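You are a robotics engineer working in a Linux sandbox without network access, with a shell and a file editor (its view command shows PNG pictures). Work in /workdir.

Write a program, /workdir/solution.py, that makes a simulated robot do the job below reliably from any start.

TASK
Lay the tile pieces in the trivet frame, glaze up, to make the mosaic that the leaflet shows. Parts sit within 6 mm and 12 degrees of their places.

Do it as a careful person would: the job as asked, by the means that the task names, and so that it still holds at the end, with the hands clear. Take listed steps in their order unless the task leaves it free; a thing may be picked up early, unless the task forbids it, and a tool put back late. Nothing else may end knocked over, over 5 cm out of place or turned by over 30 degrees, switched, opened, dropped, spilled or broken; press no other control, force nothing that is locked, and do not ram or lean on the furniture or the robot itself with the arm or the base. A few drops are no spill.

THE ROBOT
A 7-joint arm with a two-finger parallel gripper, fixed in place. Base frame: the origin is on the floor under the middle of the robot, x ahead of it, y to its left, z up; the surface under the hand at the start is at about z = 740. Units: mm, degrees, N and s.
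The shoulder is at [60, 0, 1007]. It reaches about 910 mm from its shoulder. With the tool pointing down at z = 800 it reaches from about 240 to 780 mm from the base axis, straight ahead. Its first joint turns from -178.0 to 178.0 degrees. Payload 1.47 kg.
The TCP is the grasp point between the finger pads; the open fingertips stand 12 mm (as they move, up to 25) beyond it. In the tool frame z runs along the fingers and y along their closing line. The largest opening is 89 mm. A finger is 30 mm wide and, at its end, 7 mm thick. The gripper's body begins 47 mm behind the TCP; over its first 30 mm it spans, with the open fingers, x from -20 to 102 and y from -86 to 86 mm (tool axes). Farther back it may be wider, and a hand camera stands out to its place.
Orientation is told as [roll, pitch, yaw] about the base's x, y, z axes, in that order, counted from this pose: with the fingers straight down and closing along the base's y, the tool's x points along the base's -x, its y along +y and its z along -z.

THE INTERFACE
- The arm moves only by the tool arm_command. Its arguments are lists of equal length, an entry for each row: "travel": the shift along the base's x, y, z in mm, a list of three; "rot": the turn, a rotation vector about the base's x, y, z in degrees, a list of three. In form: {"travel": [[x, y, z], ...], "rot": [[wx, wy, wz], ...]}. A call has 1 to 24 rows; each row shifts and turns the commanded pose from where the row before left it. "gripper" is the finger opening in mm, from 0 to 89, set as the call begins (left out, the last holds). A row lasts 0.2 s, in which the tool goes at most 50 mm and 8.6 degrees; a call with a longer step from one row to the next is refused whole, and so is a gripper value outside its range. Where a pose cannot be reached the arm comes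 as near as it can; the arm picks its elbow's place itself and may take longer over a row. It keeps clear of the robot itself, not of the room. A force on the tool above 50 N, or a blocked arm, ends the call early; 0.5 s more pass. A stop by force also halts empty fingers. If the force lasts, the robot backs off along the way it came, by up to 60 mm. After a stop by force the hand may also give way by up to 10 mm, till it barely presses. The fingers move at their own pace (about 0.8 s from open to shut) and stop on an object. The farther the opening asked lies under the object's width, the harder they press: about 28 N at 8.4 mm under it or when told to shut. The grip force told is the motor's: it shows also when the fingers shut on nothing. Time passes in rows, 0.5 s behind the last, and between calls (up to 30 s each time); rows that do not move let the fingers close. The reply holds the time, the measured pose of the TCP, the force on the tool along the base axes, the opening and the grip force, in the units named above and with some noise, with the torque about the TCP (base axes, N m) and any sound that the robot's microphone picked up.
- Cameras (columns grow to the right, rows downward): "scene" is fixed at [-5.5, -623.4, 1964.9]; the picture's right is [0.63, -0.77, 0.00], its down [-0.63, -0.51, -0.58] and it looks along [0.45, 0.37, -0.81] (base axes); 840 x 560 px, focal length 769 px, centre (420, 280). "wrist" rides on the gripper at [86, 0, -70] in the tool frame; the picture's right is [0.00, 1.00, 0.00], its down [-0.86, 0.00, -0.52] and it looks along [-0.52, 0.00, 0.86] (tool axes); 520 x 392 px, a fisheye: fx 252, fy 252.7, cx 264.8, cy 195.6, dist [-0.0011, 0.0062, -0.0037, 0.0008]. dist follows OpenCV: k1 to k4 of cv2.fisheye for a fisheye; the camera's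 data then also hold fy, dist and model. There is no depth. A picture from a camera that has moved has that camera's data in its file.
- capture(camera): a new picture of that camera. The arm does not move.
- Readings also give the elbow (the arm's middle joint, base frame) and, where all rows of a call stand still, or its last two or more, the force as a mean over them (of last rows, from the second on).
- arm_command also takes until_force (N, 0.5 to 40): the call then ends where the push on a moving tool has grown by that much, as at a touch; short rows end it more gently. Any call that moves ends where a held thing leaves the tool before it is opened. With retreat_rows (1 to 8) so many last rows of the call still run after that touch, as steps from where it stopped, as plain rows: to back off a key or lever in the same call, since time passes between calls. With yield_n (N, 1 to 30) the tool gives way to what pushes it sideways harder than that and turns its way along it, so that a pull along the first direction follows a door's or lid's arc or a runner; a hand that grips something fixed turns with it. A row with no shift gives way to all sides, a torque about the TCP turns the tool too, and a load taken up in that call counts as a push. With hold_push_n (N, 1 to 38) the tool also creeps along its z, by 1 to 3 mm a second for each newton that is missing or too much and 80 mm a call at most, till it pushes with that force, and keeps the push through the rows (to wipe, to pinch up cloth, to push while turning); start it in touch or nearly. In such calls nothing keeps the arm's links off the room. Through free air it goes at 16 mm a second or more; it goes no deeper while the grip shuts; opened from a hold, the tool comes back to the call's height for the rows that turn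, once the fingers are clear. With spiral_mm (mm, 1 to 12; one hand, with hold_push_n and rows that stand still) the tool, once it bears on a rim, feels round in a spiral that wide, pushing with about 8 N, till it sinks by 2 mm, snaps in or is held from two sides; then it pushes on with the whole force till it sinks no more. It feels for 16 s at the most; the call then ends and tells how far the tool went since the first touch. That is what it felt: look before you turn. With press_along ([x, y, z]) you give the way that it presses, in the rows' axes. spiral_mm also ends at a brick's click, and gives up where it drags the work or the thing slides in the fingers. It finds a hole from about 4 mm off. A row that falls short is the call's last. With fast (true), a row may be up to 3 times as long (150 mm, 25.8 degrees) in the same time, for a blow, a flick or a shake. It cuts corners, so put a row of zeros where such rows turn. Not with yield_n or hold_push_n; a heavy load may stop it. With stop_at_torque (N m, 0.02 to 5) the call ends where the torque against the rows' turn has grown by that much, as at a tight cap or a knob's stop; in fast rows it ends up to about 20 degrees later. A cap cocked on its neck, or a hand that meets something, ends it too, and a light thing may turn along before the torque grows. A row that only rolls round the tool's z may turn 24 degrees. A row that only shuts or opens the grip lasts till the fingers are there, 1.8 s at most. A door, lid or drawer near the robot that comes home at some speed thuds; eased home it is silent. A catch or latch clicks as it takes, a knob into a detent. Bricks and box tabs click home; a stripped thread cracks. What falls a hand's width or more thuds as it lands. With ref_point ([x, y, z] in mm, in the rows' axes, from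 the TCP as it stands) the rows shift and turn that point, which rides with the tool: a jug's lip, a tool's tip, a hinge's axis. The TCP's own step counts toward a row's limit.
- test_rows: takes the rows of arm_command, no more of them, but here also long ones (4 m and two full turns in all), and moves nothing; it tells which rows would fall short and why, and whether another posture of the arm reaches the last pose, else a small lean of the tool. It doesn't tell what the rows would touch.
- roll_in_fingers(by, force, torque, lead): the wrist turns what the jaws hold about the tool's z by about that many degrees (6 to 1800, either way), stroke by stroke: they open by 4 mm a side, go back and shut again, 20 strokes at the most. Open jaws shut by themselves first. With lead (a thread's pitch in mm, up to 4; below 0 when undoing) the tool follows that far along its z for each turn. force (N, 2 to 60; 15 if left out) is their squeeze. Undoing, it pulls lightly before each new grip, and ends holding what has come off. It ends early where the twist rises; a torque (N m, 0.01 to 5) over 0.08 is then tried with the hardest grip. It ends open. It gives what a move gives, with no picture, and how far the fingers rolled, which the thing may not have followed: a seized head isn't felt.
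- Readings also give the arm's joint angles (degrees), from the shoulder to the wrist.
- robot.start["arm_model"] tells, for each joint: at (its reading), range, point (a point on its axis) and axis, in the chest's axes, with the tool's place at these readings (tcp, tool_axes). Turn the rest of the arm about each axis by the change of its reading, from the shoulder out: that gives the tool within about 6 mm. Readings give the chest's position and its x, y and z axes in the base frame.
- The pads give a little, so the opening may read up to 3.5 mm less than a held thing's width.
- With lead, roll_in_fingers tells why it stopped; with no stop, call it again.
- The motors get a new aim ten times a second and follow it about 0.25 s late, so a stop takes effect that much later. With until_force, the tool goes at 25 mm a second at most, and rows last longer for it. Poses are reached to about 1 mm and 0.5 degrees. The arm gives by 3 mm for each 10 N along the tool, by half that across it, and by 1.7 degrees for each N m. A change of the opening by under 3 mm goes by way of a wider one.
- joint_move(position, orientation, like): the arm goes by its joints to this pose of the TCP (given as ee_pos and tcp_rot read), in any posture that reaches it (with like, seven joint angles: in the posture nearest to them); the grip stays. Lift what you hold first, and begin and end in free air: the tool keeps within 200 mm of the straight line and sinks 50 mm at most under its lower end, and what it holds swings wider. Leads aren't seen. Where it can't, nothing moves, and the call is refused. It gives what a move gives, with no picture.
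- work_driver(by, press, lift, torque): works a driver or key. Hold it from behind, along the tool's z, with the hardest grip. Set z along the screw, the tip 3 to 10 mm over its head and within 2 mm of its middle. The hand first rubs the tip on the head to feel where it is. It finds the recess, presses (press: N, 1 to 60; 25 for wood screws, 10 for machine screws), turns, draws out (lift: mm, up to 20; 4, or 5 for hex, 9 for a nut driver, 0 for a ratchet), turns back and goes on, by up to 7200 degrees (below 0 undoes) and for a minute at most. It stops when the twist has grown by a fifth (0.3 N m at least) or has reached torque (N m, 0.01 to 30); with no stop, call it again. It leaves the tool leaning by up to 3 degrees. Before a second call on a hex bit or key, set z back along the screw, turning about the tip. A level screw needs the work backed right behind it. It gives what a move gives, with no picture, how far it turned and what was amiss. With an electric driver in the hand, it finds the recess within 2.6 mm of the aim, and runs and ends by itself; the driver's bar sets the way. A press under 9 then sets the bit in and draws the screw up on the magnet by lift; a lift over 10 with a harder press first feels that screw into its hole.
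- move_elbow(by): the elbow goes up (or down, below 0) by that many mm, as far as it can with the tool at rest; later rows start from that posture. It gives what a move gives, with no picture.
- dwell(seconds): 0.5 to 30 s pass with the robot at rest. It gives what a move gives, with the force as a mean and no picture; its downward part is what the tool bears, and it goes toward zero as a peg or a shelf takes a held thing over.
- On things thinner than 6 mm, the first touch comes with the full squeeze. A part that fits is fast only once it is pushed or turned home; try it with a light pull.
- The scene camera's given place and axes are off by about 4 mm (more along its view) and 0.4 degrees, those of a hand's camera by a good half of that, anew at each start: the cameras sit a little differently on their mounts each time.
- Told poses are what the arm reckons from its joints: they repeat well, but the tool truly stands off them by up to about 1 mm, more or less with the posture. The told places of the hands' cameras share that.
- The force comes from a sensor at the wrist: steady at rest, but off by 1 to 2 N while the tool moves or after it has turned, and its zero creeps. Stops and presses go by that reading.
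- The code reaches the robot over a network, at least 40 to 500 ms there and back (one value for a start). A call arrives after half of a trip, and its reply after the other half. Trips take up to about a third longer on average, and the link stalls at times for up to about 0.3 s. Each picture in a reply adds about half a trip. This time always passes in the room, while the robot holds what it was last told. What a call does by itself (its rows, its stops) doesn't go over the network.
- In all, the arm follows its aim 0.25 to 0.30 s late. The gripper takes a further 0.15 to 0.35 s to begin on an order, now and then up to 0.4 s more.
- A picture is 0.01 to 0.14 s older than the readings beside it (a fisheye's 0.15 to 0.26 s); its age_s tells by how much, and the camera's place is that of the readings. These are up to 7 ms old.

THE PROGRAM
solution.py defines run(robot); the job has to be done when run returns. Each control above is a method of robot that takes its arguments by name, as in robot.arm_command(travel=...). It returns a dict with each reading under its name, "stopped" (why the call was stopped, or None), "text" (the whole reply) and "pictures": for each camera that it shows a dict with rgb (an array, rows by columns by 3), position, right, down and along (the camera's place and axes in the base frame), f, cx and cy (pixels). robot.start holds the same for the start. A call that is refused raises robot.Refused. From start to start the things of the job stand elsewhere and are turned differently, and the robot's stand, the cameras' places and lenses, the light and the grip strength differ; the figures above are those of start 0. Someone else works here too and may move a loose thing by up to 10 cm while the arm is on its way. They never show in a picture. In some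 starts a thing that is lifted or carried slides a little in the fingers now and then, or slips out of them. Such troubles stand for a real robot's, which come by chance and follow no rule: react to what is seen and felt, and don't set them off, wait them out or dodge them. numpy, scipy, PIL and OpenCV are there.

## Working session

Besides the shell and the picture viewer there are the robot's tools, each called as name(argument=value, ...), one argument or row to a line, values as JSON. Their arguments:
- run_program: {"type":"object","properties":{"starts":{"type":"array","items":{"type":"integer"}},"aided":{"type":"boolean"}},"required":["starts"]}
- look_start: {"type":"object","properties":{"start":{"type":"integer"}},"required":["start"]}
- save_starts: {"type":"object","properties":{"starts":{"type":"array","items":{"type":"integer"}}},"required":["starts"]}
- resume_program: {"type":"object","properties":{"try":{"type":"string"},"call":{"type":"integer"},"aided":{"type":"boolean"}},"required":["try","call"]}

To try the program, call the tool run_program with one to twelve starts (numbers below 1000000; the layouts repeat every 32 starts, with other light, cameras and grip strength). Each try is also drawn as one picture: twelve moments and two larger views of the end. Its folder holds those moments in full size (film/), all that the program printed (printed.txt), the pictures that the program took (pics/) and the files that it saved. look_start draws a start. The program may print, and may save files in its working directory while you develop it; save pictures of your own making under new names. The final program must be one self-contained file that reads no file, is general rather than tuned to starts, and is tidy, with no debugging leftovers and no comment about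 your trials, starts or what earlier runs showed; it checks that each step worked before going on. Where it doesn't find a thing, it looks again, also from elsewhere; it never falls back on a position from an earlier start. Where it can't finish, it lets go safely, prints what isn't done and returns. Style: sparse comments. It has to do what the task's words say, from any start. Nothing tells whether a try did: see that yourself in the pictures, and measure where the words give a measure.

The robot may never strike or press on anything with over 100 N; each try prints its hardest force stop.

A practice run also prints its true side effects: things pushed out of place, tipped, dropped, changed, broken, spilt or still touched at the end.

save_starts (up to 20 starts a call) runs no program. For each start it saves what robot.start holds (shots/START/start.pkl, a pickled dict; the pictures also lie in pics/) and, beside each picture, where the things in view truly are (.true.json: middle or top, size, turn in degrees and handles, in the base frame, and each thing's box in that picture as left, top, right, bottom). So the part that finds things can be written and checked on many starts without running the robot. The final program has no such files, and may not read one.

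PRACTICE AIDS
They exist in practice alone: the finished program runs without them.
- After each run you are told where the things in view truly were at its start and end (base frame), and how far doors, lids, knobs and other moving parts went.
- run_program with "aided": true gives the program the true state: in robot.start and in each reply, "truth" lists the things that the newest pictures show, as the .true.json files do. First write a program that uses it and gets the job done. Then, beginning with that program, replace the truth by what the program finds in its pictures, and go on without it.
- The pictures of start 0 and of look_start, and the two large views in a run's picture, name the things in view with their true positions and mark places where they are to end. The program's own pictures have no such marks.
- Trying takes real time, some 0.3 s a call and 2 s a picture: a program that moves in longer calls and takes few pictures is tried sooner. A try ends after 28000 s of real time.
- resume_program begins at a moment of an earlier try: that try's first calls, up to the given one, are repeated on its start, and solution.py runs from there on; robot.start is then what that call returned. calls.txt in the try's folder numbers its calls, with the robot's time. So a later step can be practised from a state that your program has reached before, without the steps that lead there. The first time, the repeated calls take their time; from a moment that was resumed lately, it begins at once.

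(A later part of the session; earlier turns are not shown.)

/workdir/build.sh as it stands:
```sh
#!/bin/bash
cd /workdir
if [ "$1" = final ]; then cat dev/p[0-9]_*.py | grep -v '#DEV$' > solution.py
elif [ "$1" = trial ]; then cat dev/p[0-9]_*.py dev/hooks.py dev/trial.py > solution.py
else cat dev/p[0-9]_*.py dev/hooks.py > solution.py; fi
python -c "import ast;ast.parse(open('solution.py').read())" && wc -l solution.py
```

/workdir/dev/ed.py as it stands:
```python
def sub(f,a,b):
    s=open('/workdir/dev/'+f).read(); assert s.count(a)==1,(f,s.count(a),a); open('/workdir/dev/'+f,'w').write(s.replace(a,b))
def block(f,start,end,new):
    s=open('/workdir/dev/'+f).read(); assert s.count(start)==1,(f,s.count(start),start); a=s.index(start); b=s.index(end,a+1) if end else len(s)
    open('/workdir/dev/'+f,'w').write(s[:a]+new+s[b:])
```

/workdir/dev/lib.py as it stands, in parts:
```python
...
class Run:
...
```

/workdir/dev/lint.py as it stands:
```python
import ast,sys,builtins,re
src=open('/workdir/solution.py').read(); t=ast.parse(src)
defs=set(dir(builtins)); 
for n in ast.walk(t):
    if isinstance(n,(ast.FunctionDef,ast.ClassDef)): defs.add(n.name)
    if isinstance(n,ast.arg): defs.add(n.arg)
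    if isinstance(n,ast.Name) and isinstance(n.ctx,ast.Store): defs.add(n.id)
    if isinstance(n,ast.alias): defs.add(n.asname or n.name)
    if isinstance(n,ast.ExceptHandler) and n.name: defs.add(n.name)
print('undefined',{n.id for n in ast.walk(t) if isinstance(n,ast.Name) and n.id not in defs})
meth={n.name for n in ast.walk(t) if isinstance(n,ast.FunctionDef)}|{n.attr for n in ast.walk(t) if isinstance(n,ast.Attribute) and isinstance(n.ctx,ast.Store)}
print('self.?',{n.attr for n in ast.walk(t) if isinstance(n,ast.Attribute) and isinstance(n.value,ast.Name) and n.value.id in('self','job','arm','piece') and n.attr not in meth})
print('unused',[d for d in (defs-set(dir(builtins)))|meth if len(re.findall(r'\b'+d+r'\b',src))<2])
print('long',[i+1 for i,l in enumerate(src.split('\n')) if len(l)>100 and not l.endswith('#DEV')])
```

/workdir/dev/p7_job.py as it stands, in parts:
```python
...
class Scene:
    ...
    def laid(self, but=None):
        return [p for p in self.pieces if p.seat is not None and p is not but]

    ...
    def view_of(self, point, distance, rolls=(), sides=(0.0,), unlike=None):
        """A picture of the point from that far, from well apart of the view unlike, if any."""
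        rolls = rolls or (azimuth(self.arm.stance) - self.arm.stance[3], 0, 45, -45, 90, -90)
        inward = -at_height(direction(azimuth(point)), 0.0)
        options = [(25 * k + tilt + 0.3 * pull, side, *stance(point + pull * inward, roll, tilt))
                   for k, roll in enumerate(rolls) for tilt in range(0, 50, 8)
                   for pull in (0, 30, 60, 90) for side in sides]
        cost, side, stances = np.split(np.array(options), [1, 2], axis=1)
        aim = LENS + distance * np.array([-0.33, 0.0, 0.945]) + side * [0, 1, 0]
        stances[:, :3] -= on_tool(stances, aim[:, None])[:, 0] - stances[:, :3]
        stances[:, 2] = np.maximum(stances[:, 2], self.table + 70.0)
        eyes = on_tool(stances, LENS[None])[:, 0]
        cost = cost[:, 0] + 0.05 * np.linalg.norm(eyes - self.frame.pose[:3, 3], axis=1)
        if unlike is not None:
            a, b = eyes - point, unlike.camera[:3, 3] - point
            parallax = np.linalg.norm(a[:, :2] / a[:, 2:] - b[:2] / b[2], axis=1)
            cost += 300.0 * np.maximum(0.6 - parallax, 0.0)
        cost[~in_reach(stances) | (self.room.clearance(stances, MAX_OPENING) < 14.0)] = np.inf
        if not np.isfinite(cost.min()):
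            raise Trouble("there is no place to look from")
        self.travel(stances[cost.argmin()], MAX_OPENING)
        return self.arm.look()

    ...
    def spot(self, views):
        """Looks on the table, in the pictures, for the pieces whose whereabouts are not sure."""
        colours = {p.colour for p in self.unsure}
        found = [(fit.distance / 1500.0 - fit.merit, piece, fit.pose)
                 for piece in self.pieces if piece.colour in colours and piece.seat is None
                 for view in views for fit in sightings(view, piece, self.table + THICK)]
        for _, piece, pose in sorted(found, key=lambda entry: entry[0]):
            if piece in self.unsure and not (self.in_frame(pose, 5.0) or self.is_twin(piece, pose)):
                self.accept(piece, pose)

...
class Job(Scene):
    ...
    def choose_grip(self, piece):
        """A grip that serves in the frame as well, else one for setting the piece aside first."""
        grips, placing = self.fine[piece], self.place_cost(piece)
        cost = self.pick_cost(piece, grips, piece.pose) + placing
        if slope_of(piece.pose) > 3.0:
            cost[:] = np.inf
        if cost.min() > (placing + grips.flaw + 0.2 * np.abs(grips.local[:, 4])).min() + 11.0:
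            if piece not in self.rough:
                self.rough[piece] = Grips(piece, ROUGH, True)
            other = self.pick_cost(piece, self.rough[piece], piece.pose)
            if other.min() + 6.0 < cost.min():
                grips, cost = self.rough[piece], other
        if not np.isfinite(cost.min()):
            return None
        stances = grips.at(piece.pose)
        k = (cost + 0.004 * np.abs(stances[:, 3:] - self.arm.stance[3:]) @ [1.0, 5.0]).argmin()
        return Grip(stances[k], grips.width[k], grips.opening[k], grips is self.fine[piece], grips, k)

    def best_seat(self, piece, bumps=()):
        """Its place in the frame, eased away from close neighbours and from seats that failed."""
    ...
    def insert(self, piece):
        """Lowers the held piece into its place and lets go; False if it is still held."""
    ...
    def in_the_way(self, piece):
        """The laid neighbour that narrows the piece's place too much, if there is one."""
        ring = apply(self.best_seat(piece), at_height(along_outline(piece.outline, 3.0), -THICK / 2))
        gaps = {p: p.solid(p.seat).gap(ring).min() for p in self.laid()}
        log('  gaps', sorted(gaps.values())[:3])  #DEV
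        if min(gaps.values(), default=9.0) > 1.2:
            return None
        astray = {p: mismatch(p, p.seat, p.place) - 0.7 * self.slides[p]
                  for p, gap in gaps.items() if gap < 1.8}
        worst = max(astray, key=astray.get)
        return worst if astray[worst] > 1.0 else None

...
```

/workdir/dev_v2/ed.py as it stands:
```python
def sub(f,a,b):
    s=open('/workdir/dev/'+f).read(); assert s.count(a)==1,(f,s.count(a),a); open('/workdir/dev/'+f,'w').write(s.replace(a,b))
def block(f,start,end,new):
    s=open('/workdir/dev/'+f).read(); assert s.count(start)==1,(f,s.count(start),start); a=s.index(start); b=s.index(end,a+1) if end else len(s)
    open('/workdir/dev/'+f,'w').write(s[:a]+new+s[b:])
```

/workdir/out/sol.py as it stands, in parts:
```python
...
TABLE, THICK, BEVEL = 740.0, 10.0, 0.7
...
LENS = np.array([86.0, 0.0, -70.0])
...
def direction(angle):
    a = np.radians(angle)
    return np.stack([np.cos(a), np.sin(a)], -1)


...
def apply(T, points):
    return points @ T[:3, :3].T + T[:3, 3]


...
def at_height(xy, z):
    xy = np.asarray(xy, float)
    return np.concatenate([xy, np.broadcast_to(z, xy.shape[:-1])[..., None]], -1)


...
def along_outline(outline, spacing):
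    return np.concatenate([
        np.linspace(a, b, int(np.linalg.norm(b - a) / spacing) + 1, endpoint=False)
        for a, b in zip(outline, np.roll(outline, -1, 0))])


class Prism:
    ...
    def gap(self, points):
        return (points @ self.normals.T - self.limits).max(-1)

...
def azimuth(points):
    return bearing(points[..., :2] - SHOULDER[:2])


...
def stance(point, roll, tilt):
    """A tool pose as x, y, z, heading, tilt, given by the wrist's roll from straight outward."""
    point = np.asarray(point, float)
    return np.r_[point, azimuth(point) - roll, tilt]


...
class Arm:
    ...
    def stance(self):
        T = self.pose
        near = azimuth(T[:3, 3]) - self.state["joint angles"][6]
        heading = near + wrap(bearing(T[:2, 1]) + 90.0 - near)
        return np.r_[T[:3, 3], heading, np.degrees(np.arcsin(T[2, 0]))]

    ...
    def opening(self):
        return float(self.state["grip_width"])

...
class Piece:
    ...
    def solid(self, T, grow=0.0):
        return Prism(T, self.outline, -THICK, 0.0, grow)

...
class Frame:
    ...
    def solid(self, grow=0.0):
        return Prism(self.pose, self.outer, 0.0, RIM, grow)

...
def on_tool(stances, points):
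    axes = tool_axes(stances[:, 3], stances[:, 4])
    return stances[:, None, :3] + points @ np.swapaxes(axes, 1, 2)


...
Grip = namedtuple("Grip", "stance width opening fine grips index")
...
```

View /workdir/out/a.png

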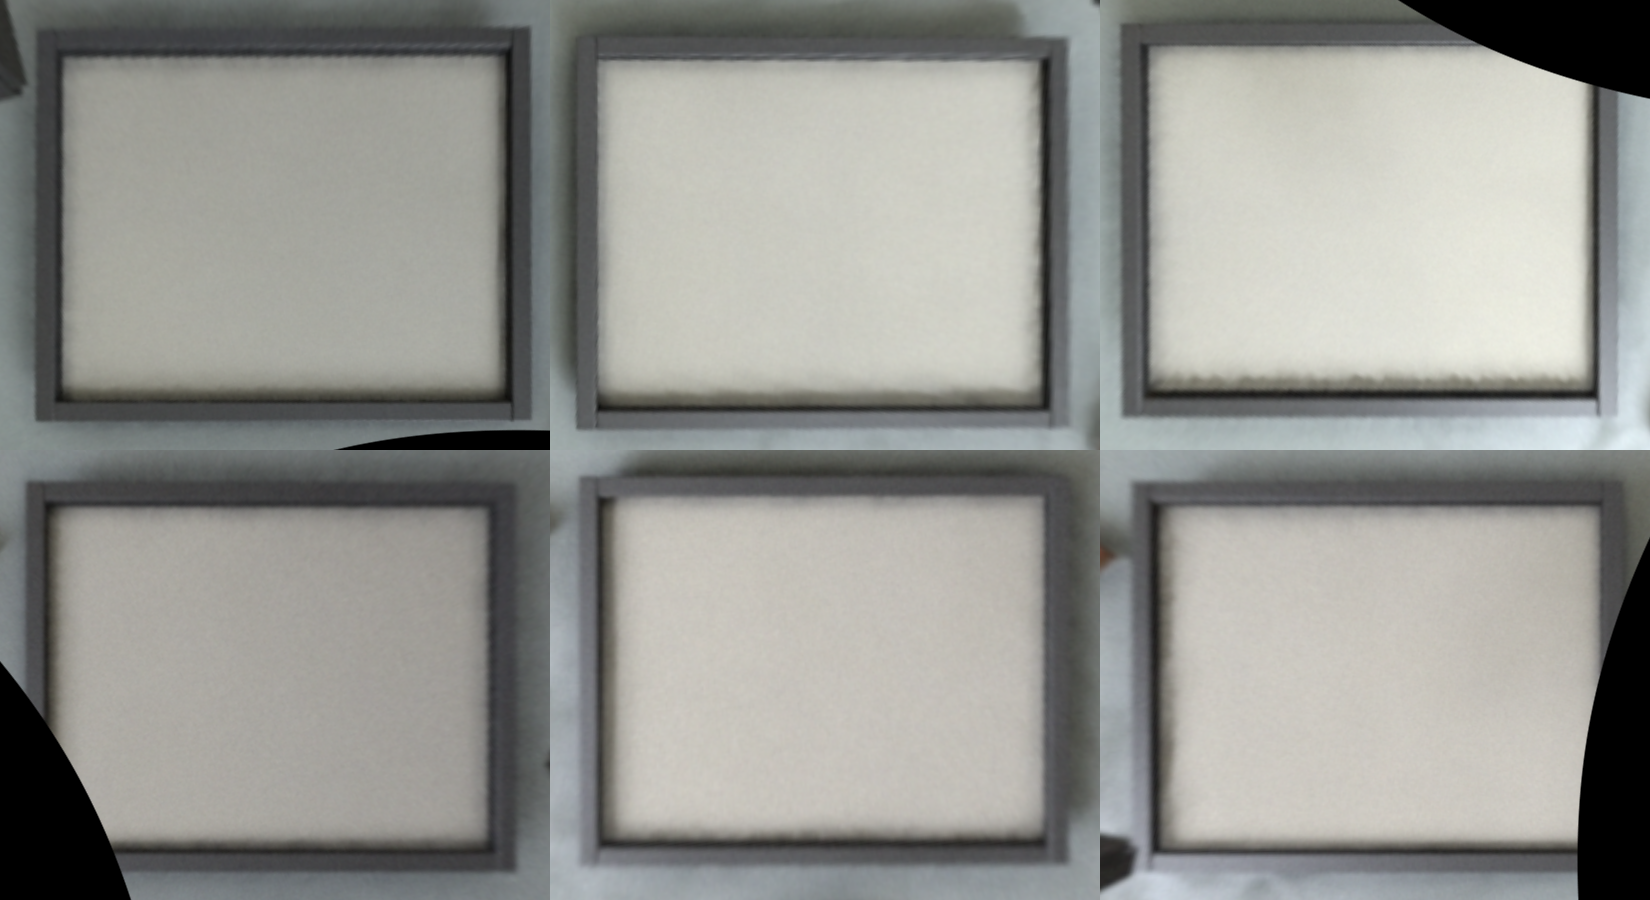

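```bash
cd /workdir && python - <<'E'
import sys; sys.path.insert(0,'dev')
from ed import *
block('p7_job.py','''        rolls = rolls or (azimuth(self.arm.stance)''','''        stances[:, :3] -= on_tool(stances, aim[:, None])''','''        rolls = rolls or (azimuth(self.arm.stance) - self.arm.stance[3],)
        inward = -at_height(direction(azimuth(point)), 0.0)
        options = [(25 * k + tilt + 0.3 * pull + 2 * back, side, distance + back,
                    *stance(point + pull * inward, roll, tilt))
                   for k, roll in enumerate((*rolls, 0, 45, -45, 90, -90))
                   for tilt in range(0, 50, 8) for pull in (0, 30, 60, 90)
                   for back in (0, 50) for side in sides]
        cost, side, away, stances = np.split(np.array(options), [1, 2, 3], axis=1)
        aim = LENS + away * [-0.33, 0.0, 0.945] + side * [0, 1, 0]
''')
sub('p7_job.py','''                 for piece in self.pieces if piece.colour in colours and piece.seat is None''','''                 for piece in self.pieces if piece.colour in colours and piece.seat is None''')
sub('p7_job.py','''        return Grip(stances[k], grips.width[k], grips.opening[k], grips is self.fine[piece], grips, k)
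''','''        fine = grips is self.fine[piece]
        return Grip(stances[k], grips.width[k], grips.opening[k], fine, grips, k)
''')
sub('p7_job.py','''        ring = apply(self.best_seat(piece), at_height(along_outline(piece.outline, 3.0), -THICK / 2))
        gaps = {p: p.solid(p.seat).gap(ring).min() for p in self.laid()}
''','''        ring = at_height(along_outline(piece.outline, 3.0), -THICK / 2)
        ring = apply(self.best_seat(piece), ring)
        gaps = {p: p.solid(p.seat).gap(ring).min() for p in self.laid()}
''')
E
./build.sh; python dev/lint.py
```

```text
1767 solution.py
undefined {'trial'}
self.? set()
unused ['_look']
long [1765, 1767]
```

run_program(
  starts=[8,7,1,0,5,14],
  aided=true,
)

```text
start 8: the program ran to its end; ended at 455 s after 299 calls; force stops 0; side effects: none; picture: runs/012_start8/film.png
truly, at the start (base frame, mm): trivet frame middle [625.0, 60.0, 749.0], turned -90.0 degrees; small tile piece middle [471.0, -3.0, 745.0], turned -17.0 degrees; small tile piece middle [656.0, -174.0, 745.0], turned 156.0 degrees; small tile piece middle [563.0, -77.0, 745.0], turned 99.0 degrees; small tile piece middle [721.0, 195.0, 745.0], turned -78.0 degrees; small tile piece middle [673.0, -254.0, 745.0], turned 4.0 degrees; small tile piece middle [622.0, 231.0, 745.0], turned 109.0 degrees; small tile piece middle [455.0, 159.0, 745.0], turned 163.0 degrees; large tile piece middle [569.0, 403.0, 745.0], turned -179.0 degrees; large tile piece middle [368.0, -192.0, 745.0], turned -174.0 degrees; large tile piece middle [770.0, -109.0, 745.0], turned -169.0 degrees; large tile piece middle [739.0, 290.0, 745.0], turned -68.0 degrees; large tile piece middle [753.0, 4.0, 745.0], turned 29.0 degrees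; large tile piece middle [795.0, -294.0, 745.0], turned -142.0 degrees; large tile piece middle [581.0, -344.0, 745.0], turned -83.0 degrees
truly, at the end (base frame, mm): trivet frame middle [625.0, 60.0, 749.0], turned -90.0 degrees; small tile piece middle [677.0, -10.0, 757.0], turned -89.0 degrees; small tile piece middle [667.0, 24.0, 757.0], turned -90.0 degrees; small tile piece middle [665.0, 133.0, 757.0], turned -92.0 degrees; small tile piece middle [662.0, 48.0, 757.0], turned -89.0 degrees; small tile piece middle [576.0, 80.0, 757.0], turned -90.0 degrees; small tile piece middle [586.0, -10.0, 757.0], turned -88.0 degrees; small tile piece middle [622.0, 127.0, 757.0], turned -91.0 degrees; large tile piece middle [609.0, 74.0, 757.0], turned -89.0 degrees; large tile piece middle [675.0, 95.0, 757.0], turned -90.0 degrees; large tile piece middle [576.0, 27.0, 757.0], turned -90.0 degrees; large tile piece middle [617.0, 27.0, 757.0], turned -90.0 degrees; large tile piece middle [583.0, 126.0, 757.0], turned -89.0 degrees; large tile piece middle [638.0, -6.0, 757.0], turned -89.0 degrees; large tile piece middle [638.0, 88.0, 757.0], turned -90.0 degrees
14 of 14 pieces lie in their places.
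time 454.9 views 84 troubles 0

start 7: the program ran to its end; ended at 714 s after 379 calls; force stops 0; side effects: none; picture: runs/012_start7/film.png
truly, at the start (base frame, mm): trivet frame middle [482.0, -12.0, 749.0], turned 11.0 degrees; small tile piece middle [452.0, 136.0, 745.0], turned 123.0 degrees; small tile piece middle [672.0, -154.0, 745.0], turned -108.0 degrees; small tile piece middle [745.0, 31.0, 745.0], turned -41.0 degrees; small tile piece middle [755.0, 127.0, 745.0], turned 174.0 degrees; small tile piece middle [574.0, -152.0, 745.0], turned -7.0 degrees; small tile piece middle [464.0, 218.0, 745.0], turned -26.0 degrees; small tile piece middle [640.0, -88.0, 745.0], turned -92.0 degrees; large tile piece middle [663.0, 218.0, 745.0], turned 25.0 degrees; large tile piece middle [719.0, -50.0, 745.0], turned 3.0 degrees; large tile piece middle [618.0, -350.0, 745.0], turned 131.0 degrees; large tile piece middle [646.0, 61.0, 745.0], turned -92.0 degrees; large tile piece middle [676.0, 138.0, 745.0], turned 106.0 degrees; large tile piece middle [664.0, -252.0, 745.0], turned 59.0 degrees; large tile piece middle [542.0, -229.0, 745.0], turned -45.0 degrees; spout middle [677.0, 375.0, 826.0], turned 0.0 degrees
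truly, at the end (base frame, mm): trivet frame middle [482.0, -12.0, 749.0], turned 11.0 degrees; small tile piece middle [423.0, -76.0, 757.0], turned -168.0 degrees; small tile piece middle [455.0, -60.0, 757.0], turned -170.0 degrees; small tile piece middle [563.0, -36.0, 757.0], turned -169.0 degrees; small tile piece middle [480.0, -52.0, 757.0], turned -169.0 degrees; small tile piece middle [492.0, 40.0, 757.0], turned -166.0 degrees; small tile piece middle [406.0, 11.0, 757.0], turned -167.0 degrees; small tile piece middle [549.0, 5.0, 757.0], turned -169.0 degrees; large tile piece middle [493.0, 6.0, 757.0], turned -169.0 degrees; large tile piece middle [531.0, -54.0, 757.0], turned -169.0 degrees; large tile piece middle [441.0, 30.0, 757.0], turned -167.0 degrees; large tile piece middle [449.0, -12.0, 757.0], turned -168.0 degrees; large tile piece middle [539.0, 42.0, 757.0], turned -170.0 degrees; large tile piece middle [421.0, -38.0, 757.0], turned -168.0 degrees; large tile piece middle [514.0, -21.0, 757.0], turned -169.0 degrees; knurled valve nut middle [515.0, 375.0, 747.0], turned -90.0 degrees
14 of 14 pieces lie in their places.
time 714.2 views 107 troubles 1

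start 1: the program ran to its end; ended at 583 s after 326 calls; force stops 0; side effects: none; picture: runs/012_start1/film.png
truly, at the start (base frame, mm): trivet frame middle [550.0, 61.0, 749.0], turned -71.0 degrees; small tile piece middle [531.0, 326.0, 745.0], turned 176.0 degrees; small tile piece middle [639.0, -171.0, 745.0], turned 124.0 degrees; small tile piece middle [641.0, -252.0, 745.0], turned 10.0 degrees; small tile piece middle [693.0, 165.0, 745.0], turned -176.0 degrees; small tile piece middle [413.0, -273.0, 745.0], turned -163.0 degrees; small tile piece middle [635.0, 376.0, 745.0], turned 60.0 degrees; small tile piece middle [349.0, 254.0, 745.0], turned 74.0 degrees; large tile piece middle [559.0, 232.0, 745.0], turned 86.0 degrees; large tile piece middle [567.0, -308.0, 745.0], turned -97.0 degrees; large tile piece middle [734.0, 84.0, 745.0], turned -42.0 degrees; large tile piece middle [747.0, 364.0, 745.0], turned 150.0 degrees; large tile piece middle [714.0, -43.0, 745.0], turned -139.0 degrees; large tile piece middle [397.0, -15.0, 745.0], turned -92.0 degrees; large tile piece middle [524.0, -216.0, 745.0], turned 139.0 degrees; knurled valve nut middle [515.0, 475.0, 747.0], turned -90.0 degrees
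truly, at the end (base frame, mm): trivet frame middle [550.0, 61.0, 749.0], turned -71.0 degrees; small tile piece middle [622.0, 9.0, 757.0], turned -71.0 degrees; small tile piece middle [602.0, 40.0, 757.0], turned -72.0 degrees; small tile piece middle [563.0, 143.0, 757.0], turned -72.0 degrees; small tile piece middle [590.0, 63.0, 757.0], turned -71.0 degrees; small tile piece middle [496.0, 62.0, 757.0], turned -69.0 degrees; small tile piece middle [537.0, -18.0, 757.0], turned -71.0 degrees; small tile piece middle [523.0, 123.0, 757.0], turned -71.0 degrees; large tile piece middle [531.0, 69.0, 757.0], turned -71.0 degrees; large tile piece middle [585.0, 110.0, 757.0], turned -70.0 degrees; large tile piece middle [513.0, 14.0, 757.0], turned -72.0 degrees; large tile piece middle [553.0, 27.0, 757.0], turned -70.0 degrees; large tile piece middle [488.0, 109.0, 757.0], turned -72.0 degrees; large tile piece middle [584.0, 4.0, 757.0], turned -72.0 degrees; large tile piece middle [554.0, 92.0, 757.0], turned -70.0 degrees
14 of 14 pieces lie in their places.
time 583.1 views 88 troubles 0

start 0: the program ran to its end; ended at 474 s after 313 calls; force stops 0; side effects: none; picture: runs/012_start0/film.png
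truly, at the start (base frame, mm): trivet frame middle [675.0, -90.0, 749.0], turned -90.0 degrees; small tile piece middle [548.0, -176.0, 745.0], turned -61.0 degrees; small tile piece middle [770.0, -460.0, 745.0], turned 113.0 degrees; small tile piece middle [477.0, -120.0, 745.0], turned 113.0 degrees; small tile piece middle [742.0, 61.0, 745.0], turned 72.0 degrees; small tile piece middle [809.0, -153.0, 745.0], turned 50.0 degrees; small tile piece middle [521.0, -28.0, 745.0], turned -83.0 degrees; small tile piece middle [807.0, -75.0, 745.0], turned -107.0 degrees; large tile piece middle [548.0, 184.0, 745.0], turned -87.0 degrees; large tile piece middle [644.0, -354.0, 745.0], turned -88.0 degrees; large tile piece middle [802.0, -264.0, 745.0], turned 39.0 degrees; large tile piece middle [657.0, 96.0, 745.0], turned -35.0 degrees; large tile piece middle [709.0, 230.0, 745.0], turned -135.0 degrees; large tile piece middle [507.0, -374.0, 745.0], turned -109.0 degrees; large tile piece middle [679.0, -243.0, 745.0], turned 94.0 degrees; knurled valve nut middle [565.0, 325.0, 747.0], turned -90.0 degrees
truly, at the end (base frame, mm): trivet frame middle [675.0, -90.0, 749.0], turned -90.0 degrees; small tile piece middle [726.0, -162.0, 757.0], turned -89.0 degrees; small tile piece middle [717.0, -125.0, 757.0], turned -91.0 degrees; small tile piece middle [715.0, -15.0, 757.0], turned -91.0 degrees; small tile piece middle [713.0, -100.0, 757.0], turned -91.0 degrees; small tile piece middle [627.0, -69.0, 757.0], turned -91.0 degrees; small tile piece middle [638.0, -160.0, 757.0], turned -90.0 degrees; small tile piece middle [672.0, -22.0, 757.0], turned -89.0 degrees; large tile piece middle [660.0, -77.0, 757.0], turned -90.0 degrees; large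 tile piece middle [725.0, -54.0, 757.0], turned -90.0 degrees; large tile piece middle [624.0, -123.0, 757.0], turned -91.0 degrees; large tile piece middle [669.0, -123.0, 757.0], turned -89.0 degrees; large tile piece middle [632.0, -24.0, 757.0], turned -89.0 degrees; large tile piece middle [689.0, -156.0, 757.0], turned -91.0 degrees; large tile piece middle [690.0, -61.0, 757.0], turned -89.0 degrees; knurled valve nut middle [565.0, 325.0, 747.0], turned -90.0 degrees
14 of 14 pieces lie in their places.
time 473.7 views 86 troubles 0

start 5: the program ran to its end; ended at 1015 s after 703 calls; force stops 0; side effects: none; picture: runs/012_start5/film.png
truly, at the start (base frame, mm): trivet frame middle [608.0, -231.0, 749.0], turned -84.0 degrees; small tile piece middle [737.0, -243.0, 745.0], turned 78.0 degrees; small tile piece middle [446.0, -245.0, 745.0], turned -134.0 degrees; small tile piece middle [471.0, -366.0, 745.0], turned -1.0 degrees; small tile piece middle [803.0, 81.0, 745.0], turned -170.0 degrees; small tile piece middle [355.0, -305.0, 745.0], turned -102.0 degrees; small tile piece middle [722.0, -55.0, 745.0], turned -99.0 degrees; small tile piece middle [462.0, -113.0, 745.0], turned -178.0 degrees; large tile piece middle [764.0, -150.0, 745.0], turned 118.0 degrees; large tile piece middle [581.0, -464.0, 745.0], turned 172.0 degrees; large tile piece middle [761.0, -390.0, 745.0], turned 126.0 degrees; large tile piece middle [582.0, 37.0, 745.0], turned 156.0 degrees; large tile piece middle [681.0, 42.0, 745.0], turned -173.0 degrees; large tile piece middle [738.0, -512.0, 745.0], turned 11.0 degrees; large tile piece middle [428.0, -501.0, 745.0], turned 0.0 degrees; spout middle [677.0, 175.0, 826.0],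 turned 0.0 degrees
truly, at the end (base frame, mm): trivet frame middle [603.0, -292.0, 749.0], turned -78.0 degrees; small tile piece middle [667.0, -353.0, 757.0], turned -78.0 degrees; small tile piece middle [653.0, -321.0, 757.0], turned -79.0 degrees; small tile piece middle [627.0, -213.0, 757.0], turned -80.0 degrees; small tile piece middle [644.0, -296.0, 757.0], turned -79.0 degrees; small tile piece middle [518.0, -181.0, 745.0], turned -41.0 degrees; small tile piece middle [722.0, -55.0, 745.0], turned -99.0 degrees; small tile piece middle [586.0, -228.0, 757.0], turned -79.0 degrees; large tile piece middle [764.0, -150.0, 745.0], turned 118.0 degrees; large tile piece middle [645.0, -247.0, 757.0], turned -79.0 degrees; large tile piece middle [761.0, -390.0, 745.0], turned 126.0 degrees; large tile piece middle [603.0, -326.0, 757.0], turned -78.0 degrees; large tile piece middle [681.0, 42.0, 745.0], turned -173.0 degrees; large tile piece middle [440.0, -372.0, 745.0], turned -164.0 degrees; large tile piece middle [614.0, -262.0, 757.0], turned -78.0 degrees; knurled valve nut middle [515.0, 175.0, 747.0], turned -90.0 degrees
Not done: the last look at the mosaic (the arm fell short).
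Not done: the large teal piece (the arm fell short).
Not done: the large red piece (the arm fell short).
Not done: the large orange piece (the arm fell short).
Not done: the small orange piece (the arm fell short).
Not done: the large blue piece (the arm fell short).
Not done: the small green piece (the arm fell short).
8 of 14 pieces lie in their places.
time 1015.0 views 123 troubles 136

start 14: the program ran to its end; ended at 576 s after 310 calls; force stops 0; side effects: none; picture: runs/012_start14/film.png
truly, at the start (base frame, mm): trivet frame middle [544.0, -38.0, 749.0], turned -94.0 degrees; small tile piece middle [723.0, 16.0, 745.0], turned 4.0 degrees; small tile piece middle [811.0, -323.0, 745.0], turned -176.0 degrees; small tile piece middle [422.0, -220.0, 745.0], turned 157.0 degrees; small tile piece middle [343.0, 145.0, 745.0], turned 137.0 degrees; small tile piece middle [480.0, -293.0, 745.0], turned 167.0 degrees; small tile piece middle [394.0, 22.0, 745.0], turned -86.0 degrees; small tile piece middle [708.0, 147.0, 745.0], turned 170.0 degrees; large tile piece middle [576.0, 266.0, 745.0], turned -130.0 degrees; large tile piece middle [687.0, -353.0, 745.0], turned 68.0 degrees; large tile piece middle [777.0, -409.0, 745.0], turned -52.0 degrees; large tile piece middle [701.0, 270.0, 745.0], turned 177.0 degrees; large tile piece middle [701.0, -118.0, 745.0], turned 120.0 degrees; large tile piece middle [583.0, -293.0, 745.0], turned 93.0 degrees; large tile piece middle [676.0, -229.0, 745.0], turned -135.0 degrees
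truly, at the end (base frame, mm): trivet frame middle [544.0, -38.0, 749.0], turned -94.0 degrees; small tile piece middle [589.0, -113.0, 757.0], turned -93.0 degrees; small tile piece middle [582.0, -78.0, 757.0], turned -95.0 degrees; small tile piece middle [589.0, 33.0, 757.0], turned -96.0 degrees; small tile piece middle [582.0, -51.0, 757.0], turned -95.0 degrees; small tile piece middle [496.0, -14.0, 757.0], turned -93.0 degrees; small tile piece middle [500.0, -104.0, 757.0], turned -92.0 degrees; small tile piece middle [545.0, 30.0, 757.0], turned -94.0 degrees; large tile piece middle [530.0, -23.0, 757.0], turned -93.0 degrees; large tile piece middle [597.0, -5.0, 757.0], turned -95.0 degrees; large tile piece middle [492.0, -65.0, 757.0], turned -94.0 degrees; large tile piece middle [533.0, -70.0, 757.0], turned -94.0 degrees; large tile piece middle [507.0, 32.0, 757.0], turned -95.0 degrees; large tile piece middle [550.0, -106.0, 757.0], turned -95.0 degrees; large tile piece middle [561.0, -11.0, 757.0], turned -93.0 degrees; knurled valve nut middle [515.0, 375.0, 747.0], turned -90.0 degrees
14 of 14 pieces lie in their places.
time 576.0 views 85 troubles 0
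```

```bash
cd /workdir; grep -n -v '  frame 0.[7-9]\|  frame 1.0\|there \[\|  grip\|  over\|gaps\|  held 0.9\|  held 1.0' runs/012_start5/log.txt | grep -v '#view' | cut -c1-190 | head -120
```

```text
8:touch 740.24 [0.10 0.10 0.40]
12:calib 0.11 [599.16 -238.00 740.24] -84.21
13:  TROUBLE the frame could not be measured
21:touch 740.34 [0.10 0.40 0.40]
25:calib 0.84 [602.85 -293.60 740.34] -78.43
26:missing []
27:large green piece 103.90
30:  hover [577.60 -469.38 767.95 -82.49 0.00] 56.37 True 0.12 fit 0.93 True [0.48 0.06]
39:  down [0.00 -0.25] 0.00 lift 0.50  [-0.23 -0.20 0.30] 0.01 [0.20 0.20 -0.20]
44:  seat large green piece 0.97 drift [-0.29 -0.76] -0.49 free 0.06 1.05 off 0.91
45:small yellow piece 137.40
48:  hover [470.10 -369.12 770.81 89.10 0.00] 29.97 True 0.60 fit 1.00 True [0.53 0.14]
52:  held 0.86 0.74 [-0.13 -0.69 -0.24] [-0.03 0.54 0.04] slope 0.62
57:  down [0.00 0.00] 0.00 lift 5.10  [-0.41 0.16 4.53] 0.46 [-0.10 0.20 -0.10]
62:  seat small yellow piece 1.00 drift [0.47 -0.73] -1.78 free 0.00 0.17 off 1.49
63:small red piece 164.70
66:  hover [730.95 -246.10 770.65 102.87 0.00] 33.07 True 0.12 fit 1.00 True [0.67 0.69]
75:  down [-0.25 -0.25] 0.00 lift 0.70  [-0.03 -0.86 0.38] -0.28 [0.30 0.20 0.40]
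80:  seat small red piece 0.84 drift [0.68 -0.65] 0.26 free 0.14 1.44 off 1.03
81:small white piece 195.40
84:  hover [449.96 -249.12 769.79 -109.50 0.00] 43.37 True 0.00 fit 1.00 True [0.17 0.32]
88:  held 0.86 0.75 [-0.28 0.09 0.05] [0.04 0.56 0.31] slope 0.62
90:  held 0.89 0.75 [-0.01 0.14 -0.13] [0.05 0.61 0.29] slope 0.58
93:  down [-0.25 -0.25] 0.00 lift 4.50  [1.05 -0.77 4.58] -0.13 [0.30 -0.20 0.20]
98:  seat small white piece 1.00 drift [1.28 0.95] -0.25 free 0.02 0.37 off 1.77
99:small blue piece 222.60
102:  hover [813.77 79.66 768.24 -0.10 12.00] 60.98 False 13.44 fit 1.00 True [0.71 0.41]
107:  aside 600.00 -75.00 None [-0.20 0.20 -0.20]
108:small blue piece 247.10
111:  hover [599.86 -69.00 767.26 2.20 0.00] 60.07 True 0.00 fit 1.00 True [0.63 0.26]
120:  down [0.00 -0.25] 0.00 lift 0.50  [0.57 -0.03 0.47] -0.02 [0.10 -0.10 -0.30]
125:  seat small blue piece 1.00 drift [0.58 0.45] -0.83 free 0.04 0.56 off 1.40
126:large white piece 273.90
129:  hover [416.66 -503.08 769.80 24.96 0.00] 43.23 True 1.44 fit 1.00 True [0.47 0.08]
138:  down [0.25 0.00] 0.00 lift 5.50  [0.81 0.48 5.10] -0.07 [0.00 0.10 -0.30]
143:  seat large white piece 1.00 drift [-0.28 1.20] 0.76 free 0.02 0.69 off 1.90
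144:small teal piece 303.20
147:  hover [461.58 -110.64 769.98 -87.54 0.00] 41.54 True 0.24 fit 1.00 True [0.47 0.61]
156:  down [0.50 -0.25] 0.00 lift 5.90  [-0.16 -0.34 6.45] 0.03 [-0.10 0.30 -0.50]
161:  seat small teal piece 1.00 drift [0.25 -0.09] -0.66 free 0.01 0.37 off 1.30
162:large yellow piece 329.60
165:  hover [580.37 34.47 767.70 -35.18 0.00] 57.76 True 0.00 fit 1.00 True [0.40 0.07]
174:  down [-0.25 0.25] 0.00 lift 4.70  [0.20 0.86 5.05] -0.28 [0.00 0.20 -0.40]
179:  seat large yellow piece 1.00 drift [-0.50 0.04] 0.00 free 0.01 0.31 off 0.51
180:large teal piece 358.00
183:  hover [743.82 -507.09 766.67 -8.24 50.00] 59.56 False 2.84 fit 1.00 True [0.80 0.03]
188:  aside 360.00 -420.00 None [0.10 0.10 -0.60]
189:large teal piece 385.90
192:  hover [353.66 -422.58 767.86 -71.02 0.00] 56.84 True 0.00 fit 0.98 True [1.36 0.19]
201:  TROUBLE the arm fell short
202:  aside 360.00 -420.00 None [0.00 0.00 -0.30]
203:large teal piece 422.90
206:  examine 8 [[1.00 360.71 -420.63 750.44 0.10]]
207:large teal piece 428.70
210:  hover [367.25 -421.46 767.36 -97.46 0.00] 59.56 True 0.00 fit 1.00 True [0.06 0.04]
219:  TROUBLE the arm fell short
220:  aside 360.00 -420.00 None [0.10 -0.20 -0.30]
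221:large teal piece 467.70
223:  TROUBLE the arm fell short
224:large teal piece 473.10
226:  TROUBLE the arm fell short
227:large teal piece 479.00
229:  TROUBLE the arm fell short
230:large teal piece 484.90
232:  TROUBLE the arm fell short
233:large teal piece 490.40
235:  TROUBLE the arm fell short
236:large teal piece 495.40
238:  TROUBLE the arm fell short
239:large teal piece 500.30
241:  TROUBLE the arm fell short
242:large teal piece 505.60
244:  TROUBLE the arm fell short
245:large teal piece 511.00
247:  TROUBLE the arm fell short
248:large teal piece 516.10
250:  TROUBLE the arm fell short
251:large teal piece 521.30
254:  examine 7 [[1.00 360.52 -420.08 750.19 0.16]]
255:large teal piece 527.30
258:  hover [365.43 -419.40 769.65 -45.59 0.00] 44.63 True 0.36 fit 1.00 True [0.21 0.19]
267:  TROUBLE the arm fell short
268:  aside 360.00 -420.00 None [0.10 -0.20 -0.40]
269:large teal piece 568.60
272:  examine 7 [[1.00 360.16 -420.44 750.32 0.68]]
273:large teal piece 574.10
276:  hover [355.52 -425.17 767.36 -44.29 0.00] 59.56 True 0.00 fit 1.00 True [0.17 0.07]
285:  TROUBLE the arm fell short
286:large teal piece 621.90
287:  TROUBLE the arm fell short
288:large teal piece 626.10
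290:  TROUBLE the arm fell short
291:large teal piece 630.10
293:  TROUBLE the arm fell short
294:large teal piece 634.30
296:  TROUBLE the arm fell short
297:large teal piece 638.40
299:  TROUBLE the arm fell short
300:large teal piece 642.40
302:  TROUBLE the arm fell short
303:large red piece 646.60
305:  TROUBLE the arm fell short
306:large red piece 650.80
308:  TROUBLE the arm fell short
309:large red piece 655.50
311:  TROUBLE the arm fell short
312:large red piece 660.00
315:  examine 6 [[1.00 677.91 45.40 749.59 0.67]]
316:large red piece 664.90
318:  TROUBLE the arm fell short
319:large red piece 669.40
321:  TROUBLE the arm fell short
322:large red piece 674.50
325:  examine 6 [[0.99 677.74 44.90 750.49 0.91]]
326:large red piece 679.30
328:  TROUBLE the arm fell short
329:large red piece 683.50
331:  TROUBLE the arm fell short
332:large red piece 688.50
335:  examine 7 [[1.00 677.79 45.22 749.78 0.68]]
```

View /workdir/runs/012_start5/film.png

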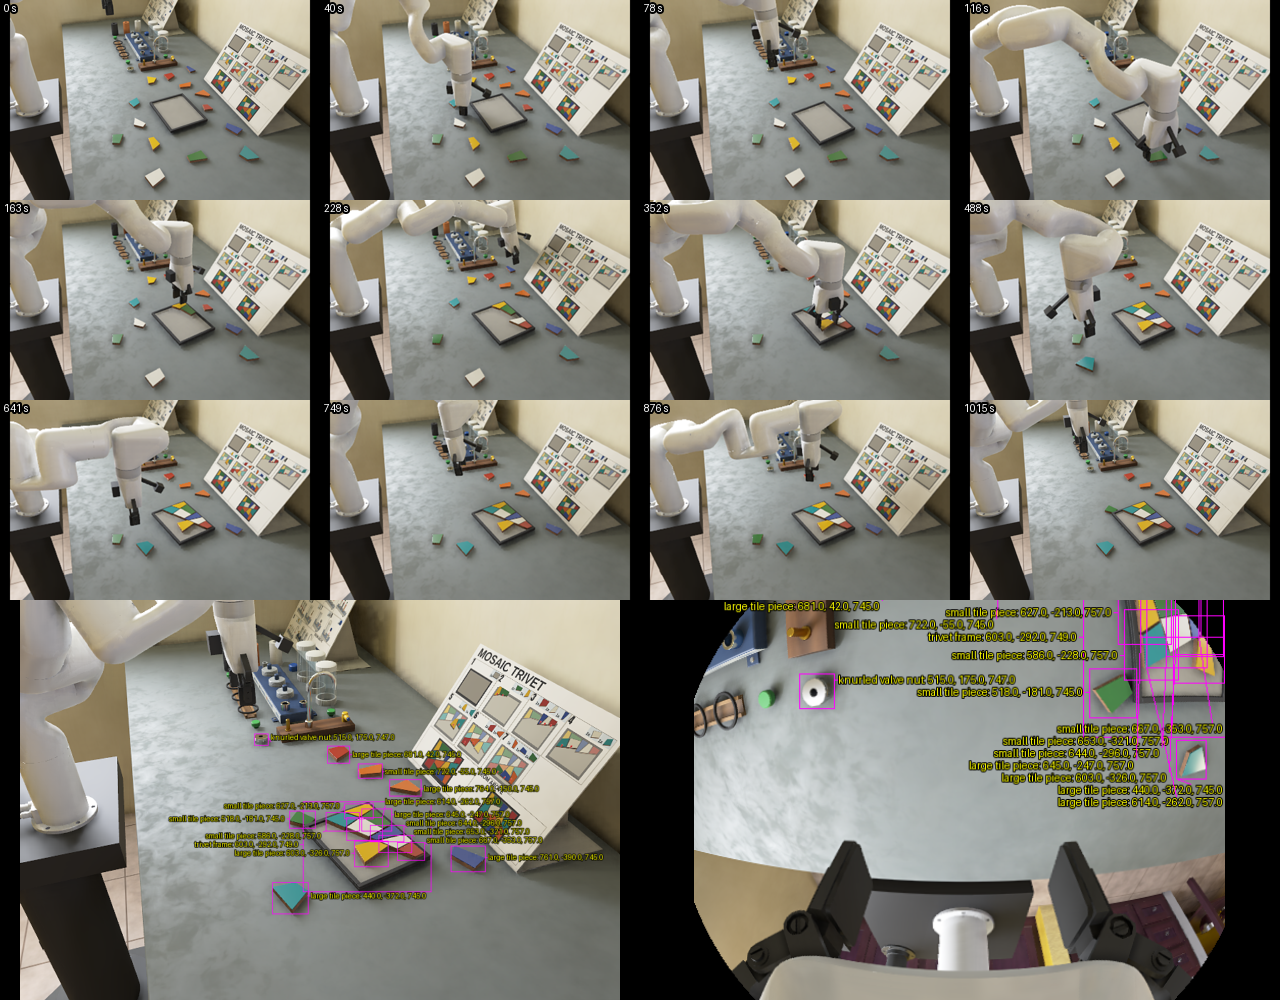

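```bash
cd /workdir && python - <<'E'
import sys; sys.path.insert(0,'dev')
from lib import *
np.set_printoptions(precision=0,suppress=True,linewidth=200)
r=Run('012_start5')
print([ (j['range']) for j in r.d['start']['arm_model']['joints']] if 'joints' in r.d['start']['arm_model'] else r.d['start']['arm_model'])
for k in list(range(56,84))+[100,122]:
    n,p,st=r.d['views'][k][:3]; r.arm.state=st
    print(k,st['time'],r.arm.stance,np.array(st['joint angles']),np.array(st['elbow']))
E
grep -n 'move_elbow' runs/012_start5/calls.txt | head; sed -n 235,262p runs/012_start5/calls.txt | cut -c1-200
```

```text
{'at': [93.41, -33.1, -55.11, 115.02, -26.63, 85.82, -134.55], 'range': [[-175.0, 175.0], [-116.0, 118.0], [-175.0, 175.0], [-3.0, 181.0], [-175.0, 175.0], [-95.0, 178.0], [-175.0, 175.0]], 'point': [[60.0, 0.0, 0.0], [60.0, 0.0, 0.0], [69.5, -159.7, 245.4], [111.0, -132.1, 261.8], [379.8, 89.5, 306.5], [379.8, 89.5, 306.5], [433.4, 143.6, 209.7]], 'axis': [[0.0, 0.0, 1.0], [-0.9982, -0.0595, 0.0], [0.0325, -0.5452, 0.8377], [-0.6118, 0.6519, 0.448], [0.7024, 0.7082, -0.0712], [-0.7099, 0.7043, 0.001], [0.0005, 0.0019, -1.0]], 'slides': [False, False, False, False, False, False, False], 'tcp': [433.4, 143.9, 59.9], 'tool_axes': [[-1.0, 0.0039, -0.0005], [0.0039, 1.0, 0.0019], [0.0005, 0.0019, -1.0]]}
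56 329.6 [ 559. -304.  820.   12.    0.] [-32.  31.   1.  99.  -0.  49. -43.] [ 227. -103. 1231.]
57 333.1 [581.  35. 818. -35.  -0.] [  3.  21.   1. 115.  -0.  44.  39.] [ 215.    9. 1261.]
58 342.8 [580.  35. 797. -35.  -0.] [  3.  24.   0. 116.  -0.  41.  39.] [ 225.   10. 1255.]
59 348.6 [ 604. -328.  796.   91.    0.] [ -44.   45.   17.   83.  -14.   55. -114.] [ 245. -157. 1180.]
60 356.1 [ 605. -327.  810.   91.    0.] [ -44.   44.   18.   82.  -14.   56. -114.] [ 242. -154. 1185.]
61 358.0 [ 670. -369.  820.   90.    0.] [ -37.   65.   15.   41.  -14.   75. -117.] [ 298. -162. 1084.]
62 365.4 [ 744. -507.  817.   -8.   50.] [-44.  74.  10.  43.  41.  27. -68.] [ 281. -197. 1037.]
63 374.6 [ 744. -506.  797.   -8.   50.] [-44.  76.  11.  42.  41.  25. -69.] [ 282. -197. 1026.]
64 390.5 [ 354. -424.  818.  -71.    0.] [ -81.   57.   51.   74.  135.  -69. -136.] [ 144. -254. 1137.]
65 400.5 [ 355. -422.  798.  -71.    0.] [ -80.   59.   51.   76.  134.  -67. -135.] [ 145. -257. 1130.]
66 405.4 [ 486. -390.  799.  -62.    1.] [ -55.   86.   89.   32.   92.  -92. -141.] [ 270. -210. 1026.]
67 426.4 [ 396. -360.  850.  -54.    0.] [ -70.   46.   41.   80.  149.  -65. -151.] [ 175. -213. 1180.]
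68 428.7 [ 290. -428.  850.  -61.    0.] [ -88.   47.   47.   83.  144.  -66. -155.] [ 105. -238. 1181.]
69 433.0 [ 368. -422.  818.  -98.   -0.] [ -68.   53.   29.   68.  155.  -65. -121.] [ 181. -233. 1147.]
70 442.6 [ 368. -421.  798.  -98.   -0.] [ -68.   54.   30.   69.  154.  -63. -120.] [ 181. -237. 1140.]
71 447.9 [ 480. -390.  798.  -97.    0.] [ -50.   79.   46.   24.  134.  -84. -115.] [ 280. -200. 1027.]
72 471.0 [ 356. -349.  850. -155.    0.] [-72.  37.  34.  91. 156. -59. -56.] [ 154. -193. 1213.]
73 476.4 [ 362. -350.  851. -159.    0.] [-71.  38.  35.  90. 156. -60. -50.] [ 158. -195. 1210.]
74 482.9 [ 368. -351.  851. -165.   -0.] [-72.  39.  36.  89. 154. -60. -44.] [ 159. -197. 1207.]
75 488.4 [ 374. -351.  850. -170.   -0.] [-68.  40.  32.  86. 157. -60. -41.] [ 169. -195. 1204.]
76 493.4 [ 380. -353.  851. -175.   -0.] [-69.  41.  34.  85. 155. -61. -34.] [ 169. -199. 1200.]
77 498.3 [ 386. -355.  850. -180.    0.] [-70.  44.  39.  84. 151. -63. -26.] [ 169. -207. 1191.]
78 503.6 [ 392. -357.  850. -185.   -0.] [-66.  43.  32.  82. 156. -62. -25.] [ 181. -199. 1192.]
79 509.0 [ 396. -360.  850. -190.    0.] [-64.  44.  30.  79. 157. -63. -21.] [ 186. -200. 1188.]
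80 514.0 [ 401. -363.  850. -194.   -0.] [-65.  45.  32.  77. 156. -64. -16.] [ 187. -205. 1182.]
81 519.3 [ 404. -365.  850. -198.   -0.] [-64.  46.  33.  76. 155. -65. -12.] [ 190. -207. 1178.]
82 524.5 [ 408. -369.  851. -201.    0.] [-64.  48.  33.  74. 154. -66.  -8.] [ 193. -209. 1172.]
83 527.3 [ 351. -488.  849. -209.   -0.] [-64.  73.  35.  24. 147. -87. -22.] [ 213. -251. 1050.]
100 664.9 [530. -10. 845. -20.   8.] [ -21.   32.   32.   98.  154.  -50. -138.] [ 252.  -45. 1230.]
122 930.5 [ 498. -287.  800.    4.    0.] [ -67.   88.   94.   75.   90.  -94. -175.] [ 224. -248. 1020.]
1:1 1.7 s move_elbow
26:26 56.5 s move_elbow
51:51 109.5 s move_elbow
155:155 275.5 s move_elbow
224:224 387.3 s move_elbow
247:247 424.7 s move_elbow
252:252 430.8 s move_elbow
276:276 469.2 s move_elbow
280:280 474.4 s move_elbow
284:284 480.2 s move_elbow
235 405.4 s arm_command
236 405.6 s capture
237 407.4 s arm_command
238 409.3 s arm_command
239 410.6 s arm_command
240 411.6 s arm_command
241 413.8 s arm_command
242 415.9 s arm_command
243 417.5 s arm_command
244 419.6 s arm_command
245 421.4 s arm_command
246 422.9 s arm_command
247 424.7 s move_elbow
248 426.4 s arm_command
249 426.6 s capture
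250 428.7 s arm_command
251 428.9 s capture
252 430.8 s move_elbow
253 433.0 s arm_command
254 433.2 s capture
255 434.2 s arm_command
256 436.4 s arm_command
257 438.3 s arm_command
258 440.7 s arm_command
259 442.6 s arm_command
260 442.8 s capture
261 445.3 s arm_command
262 446.8 s arm_command
```

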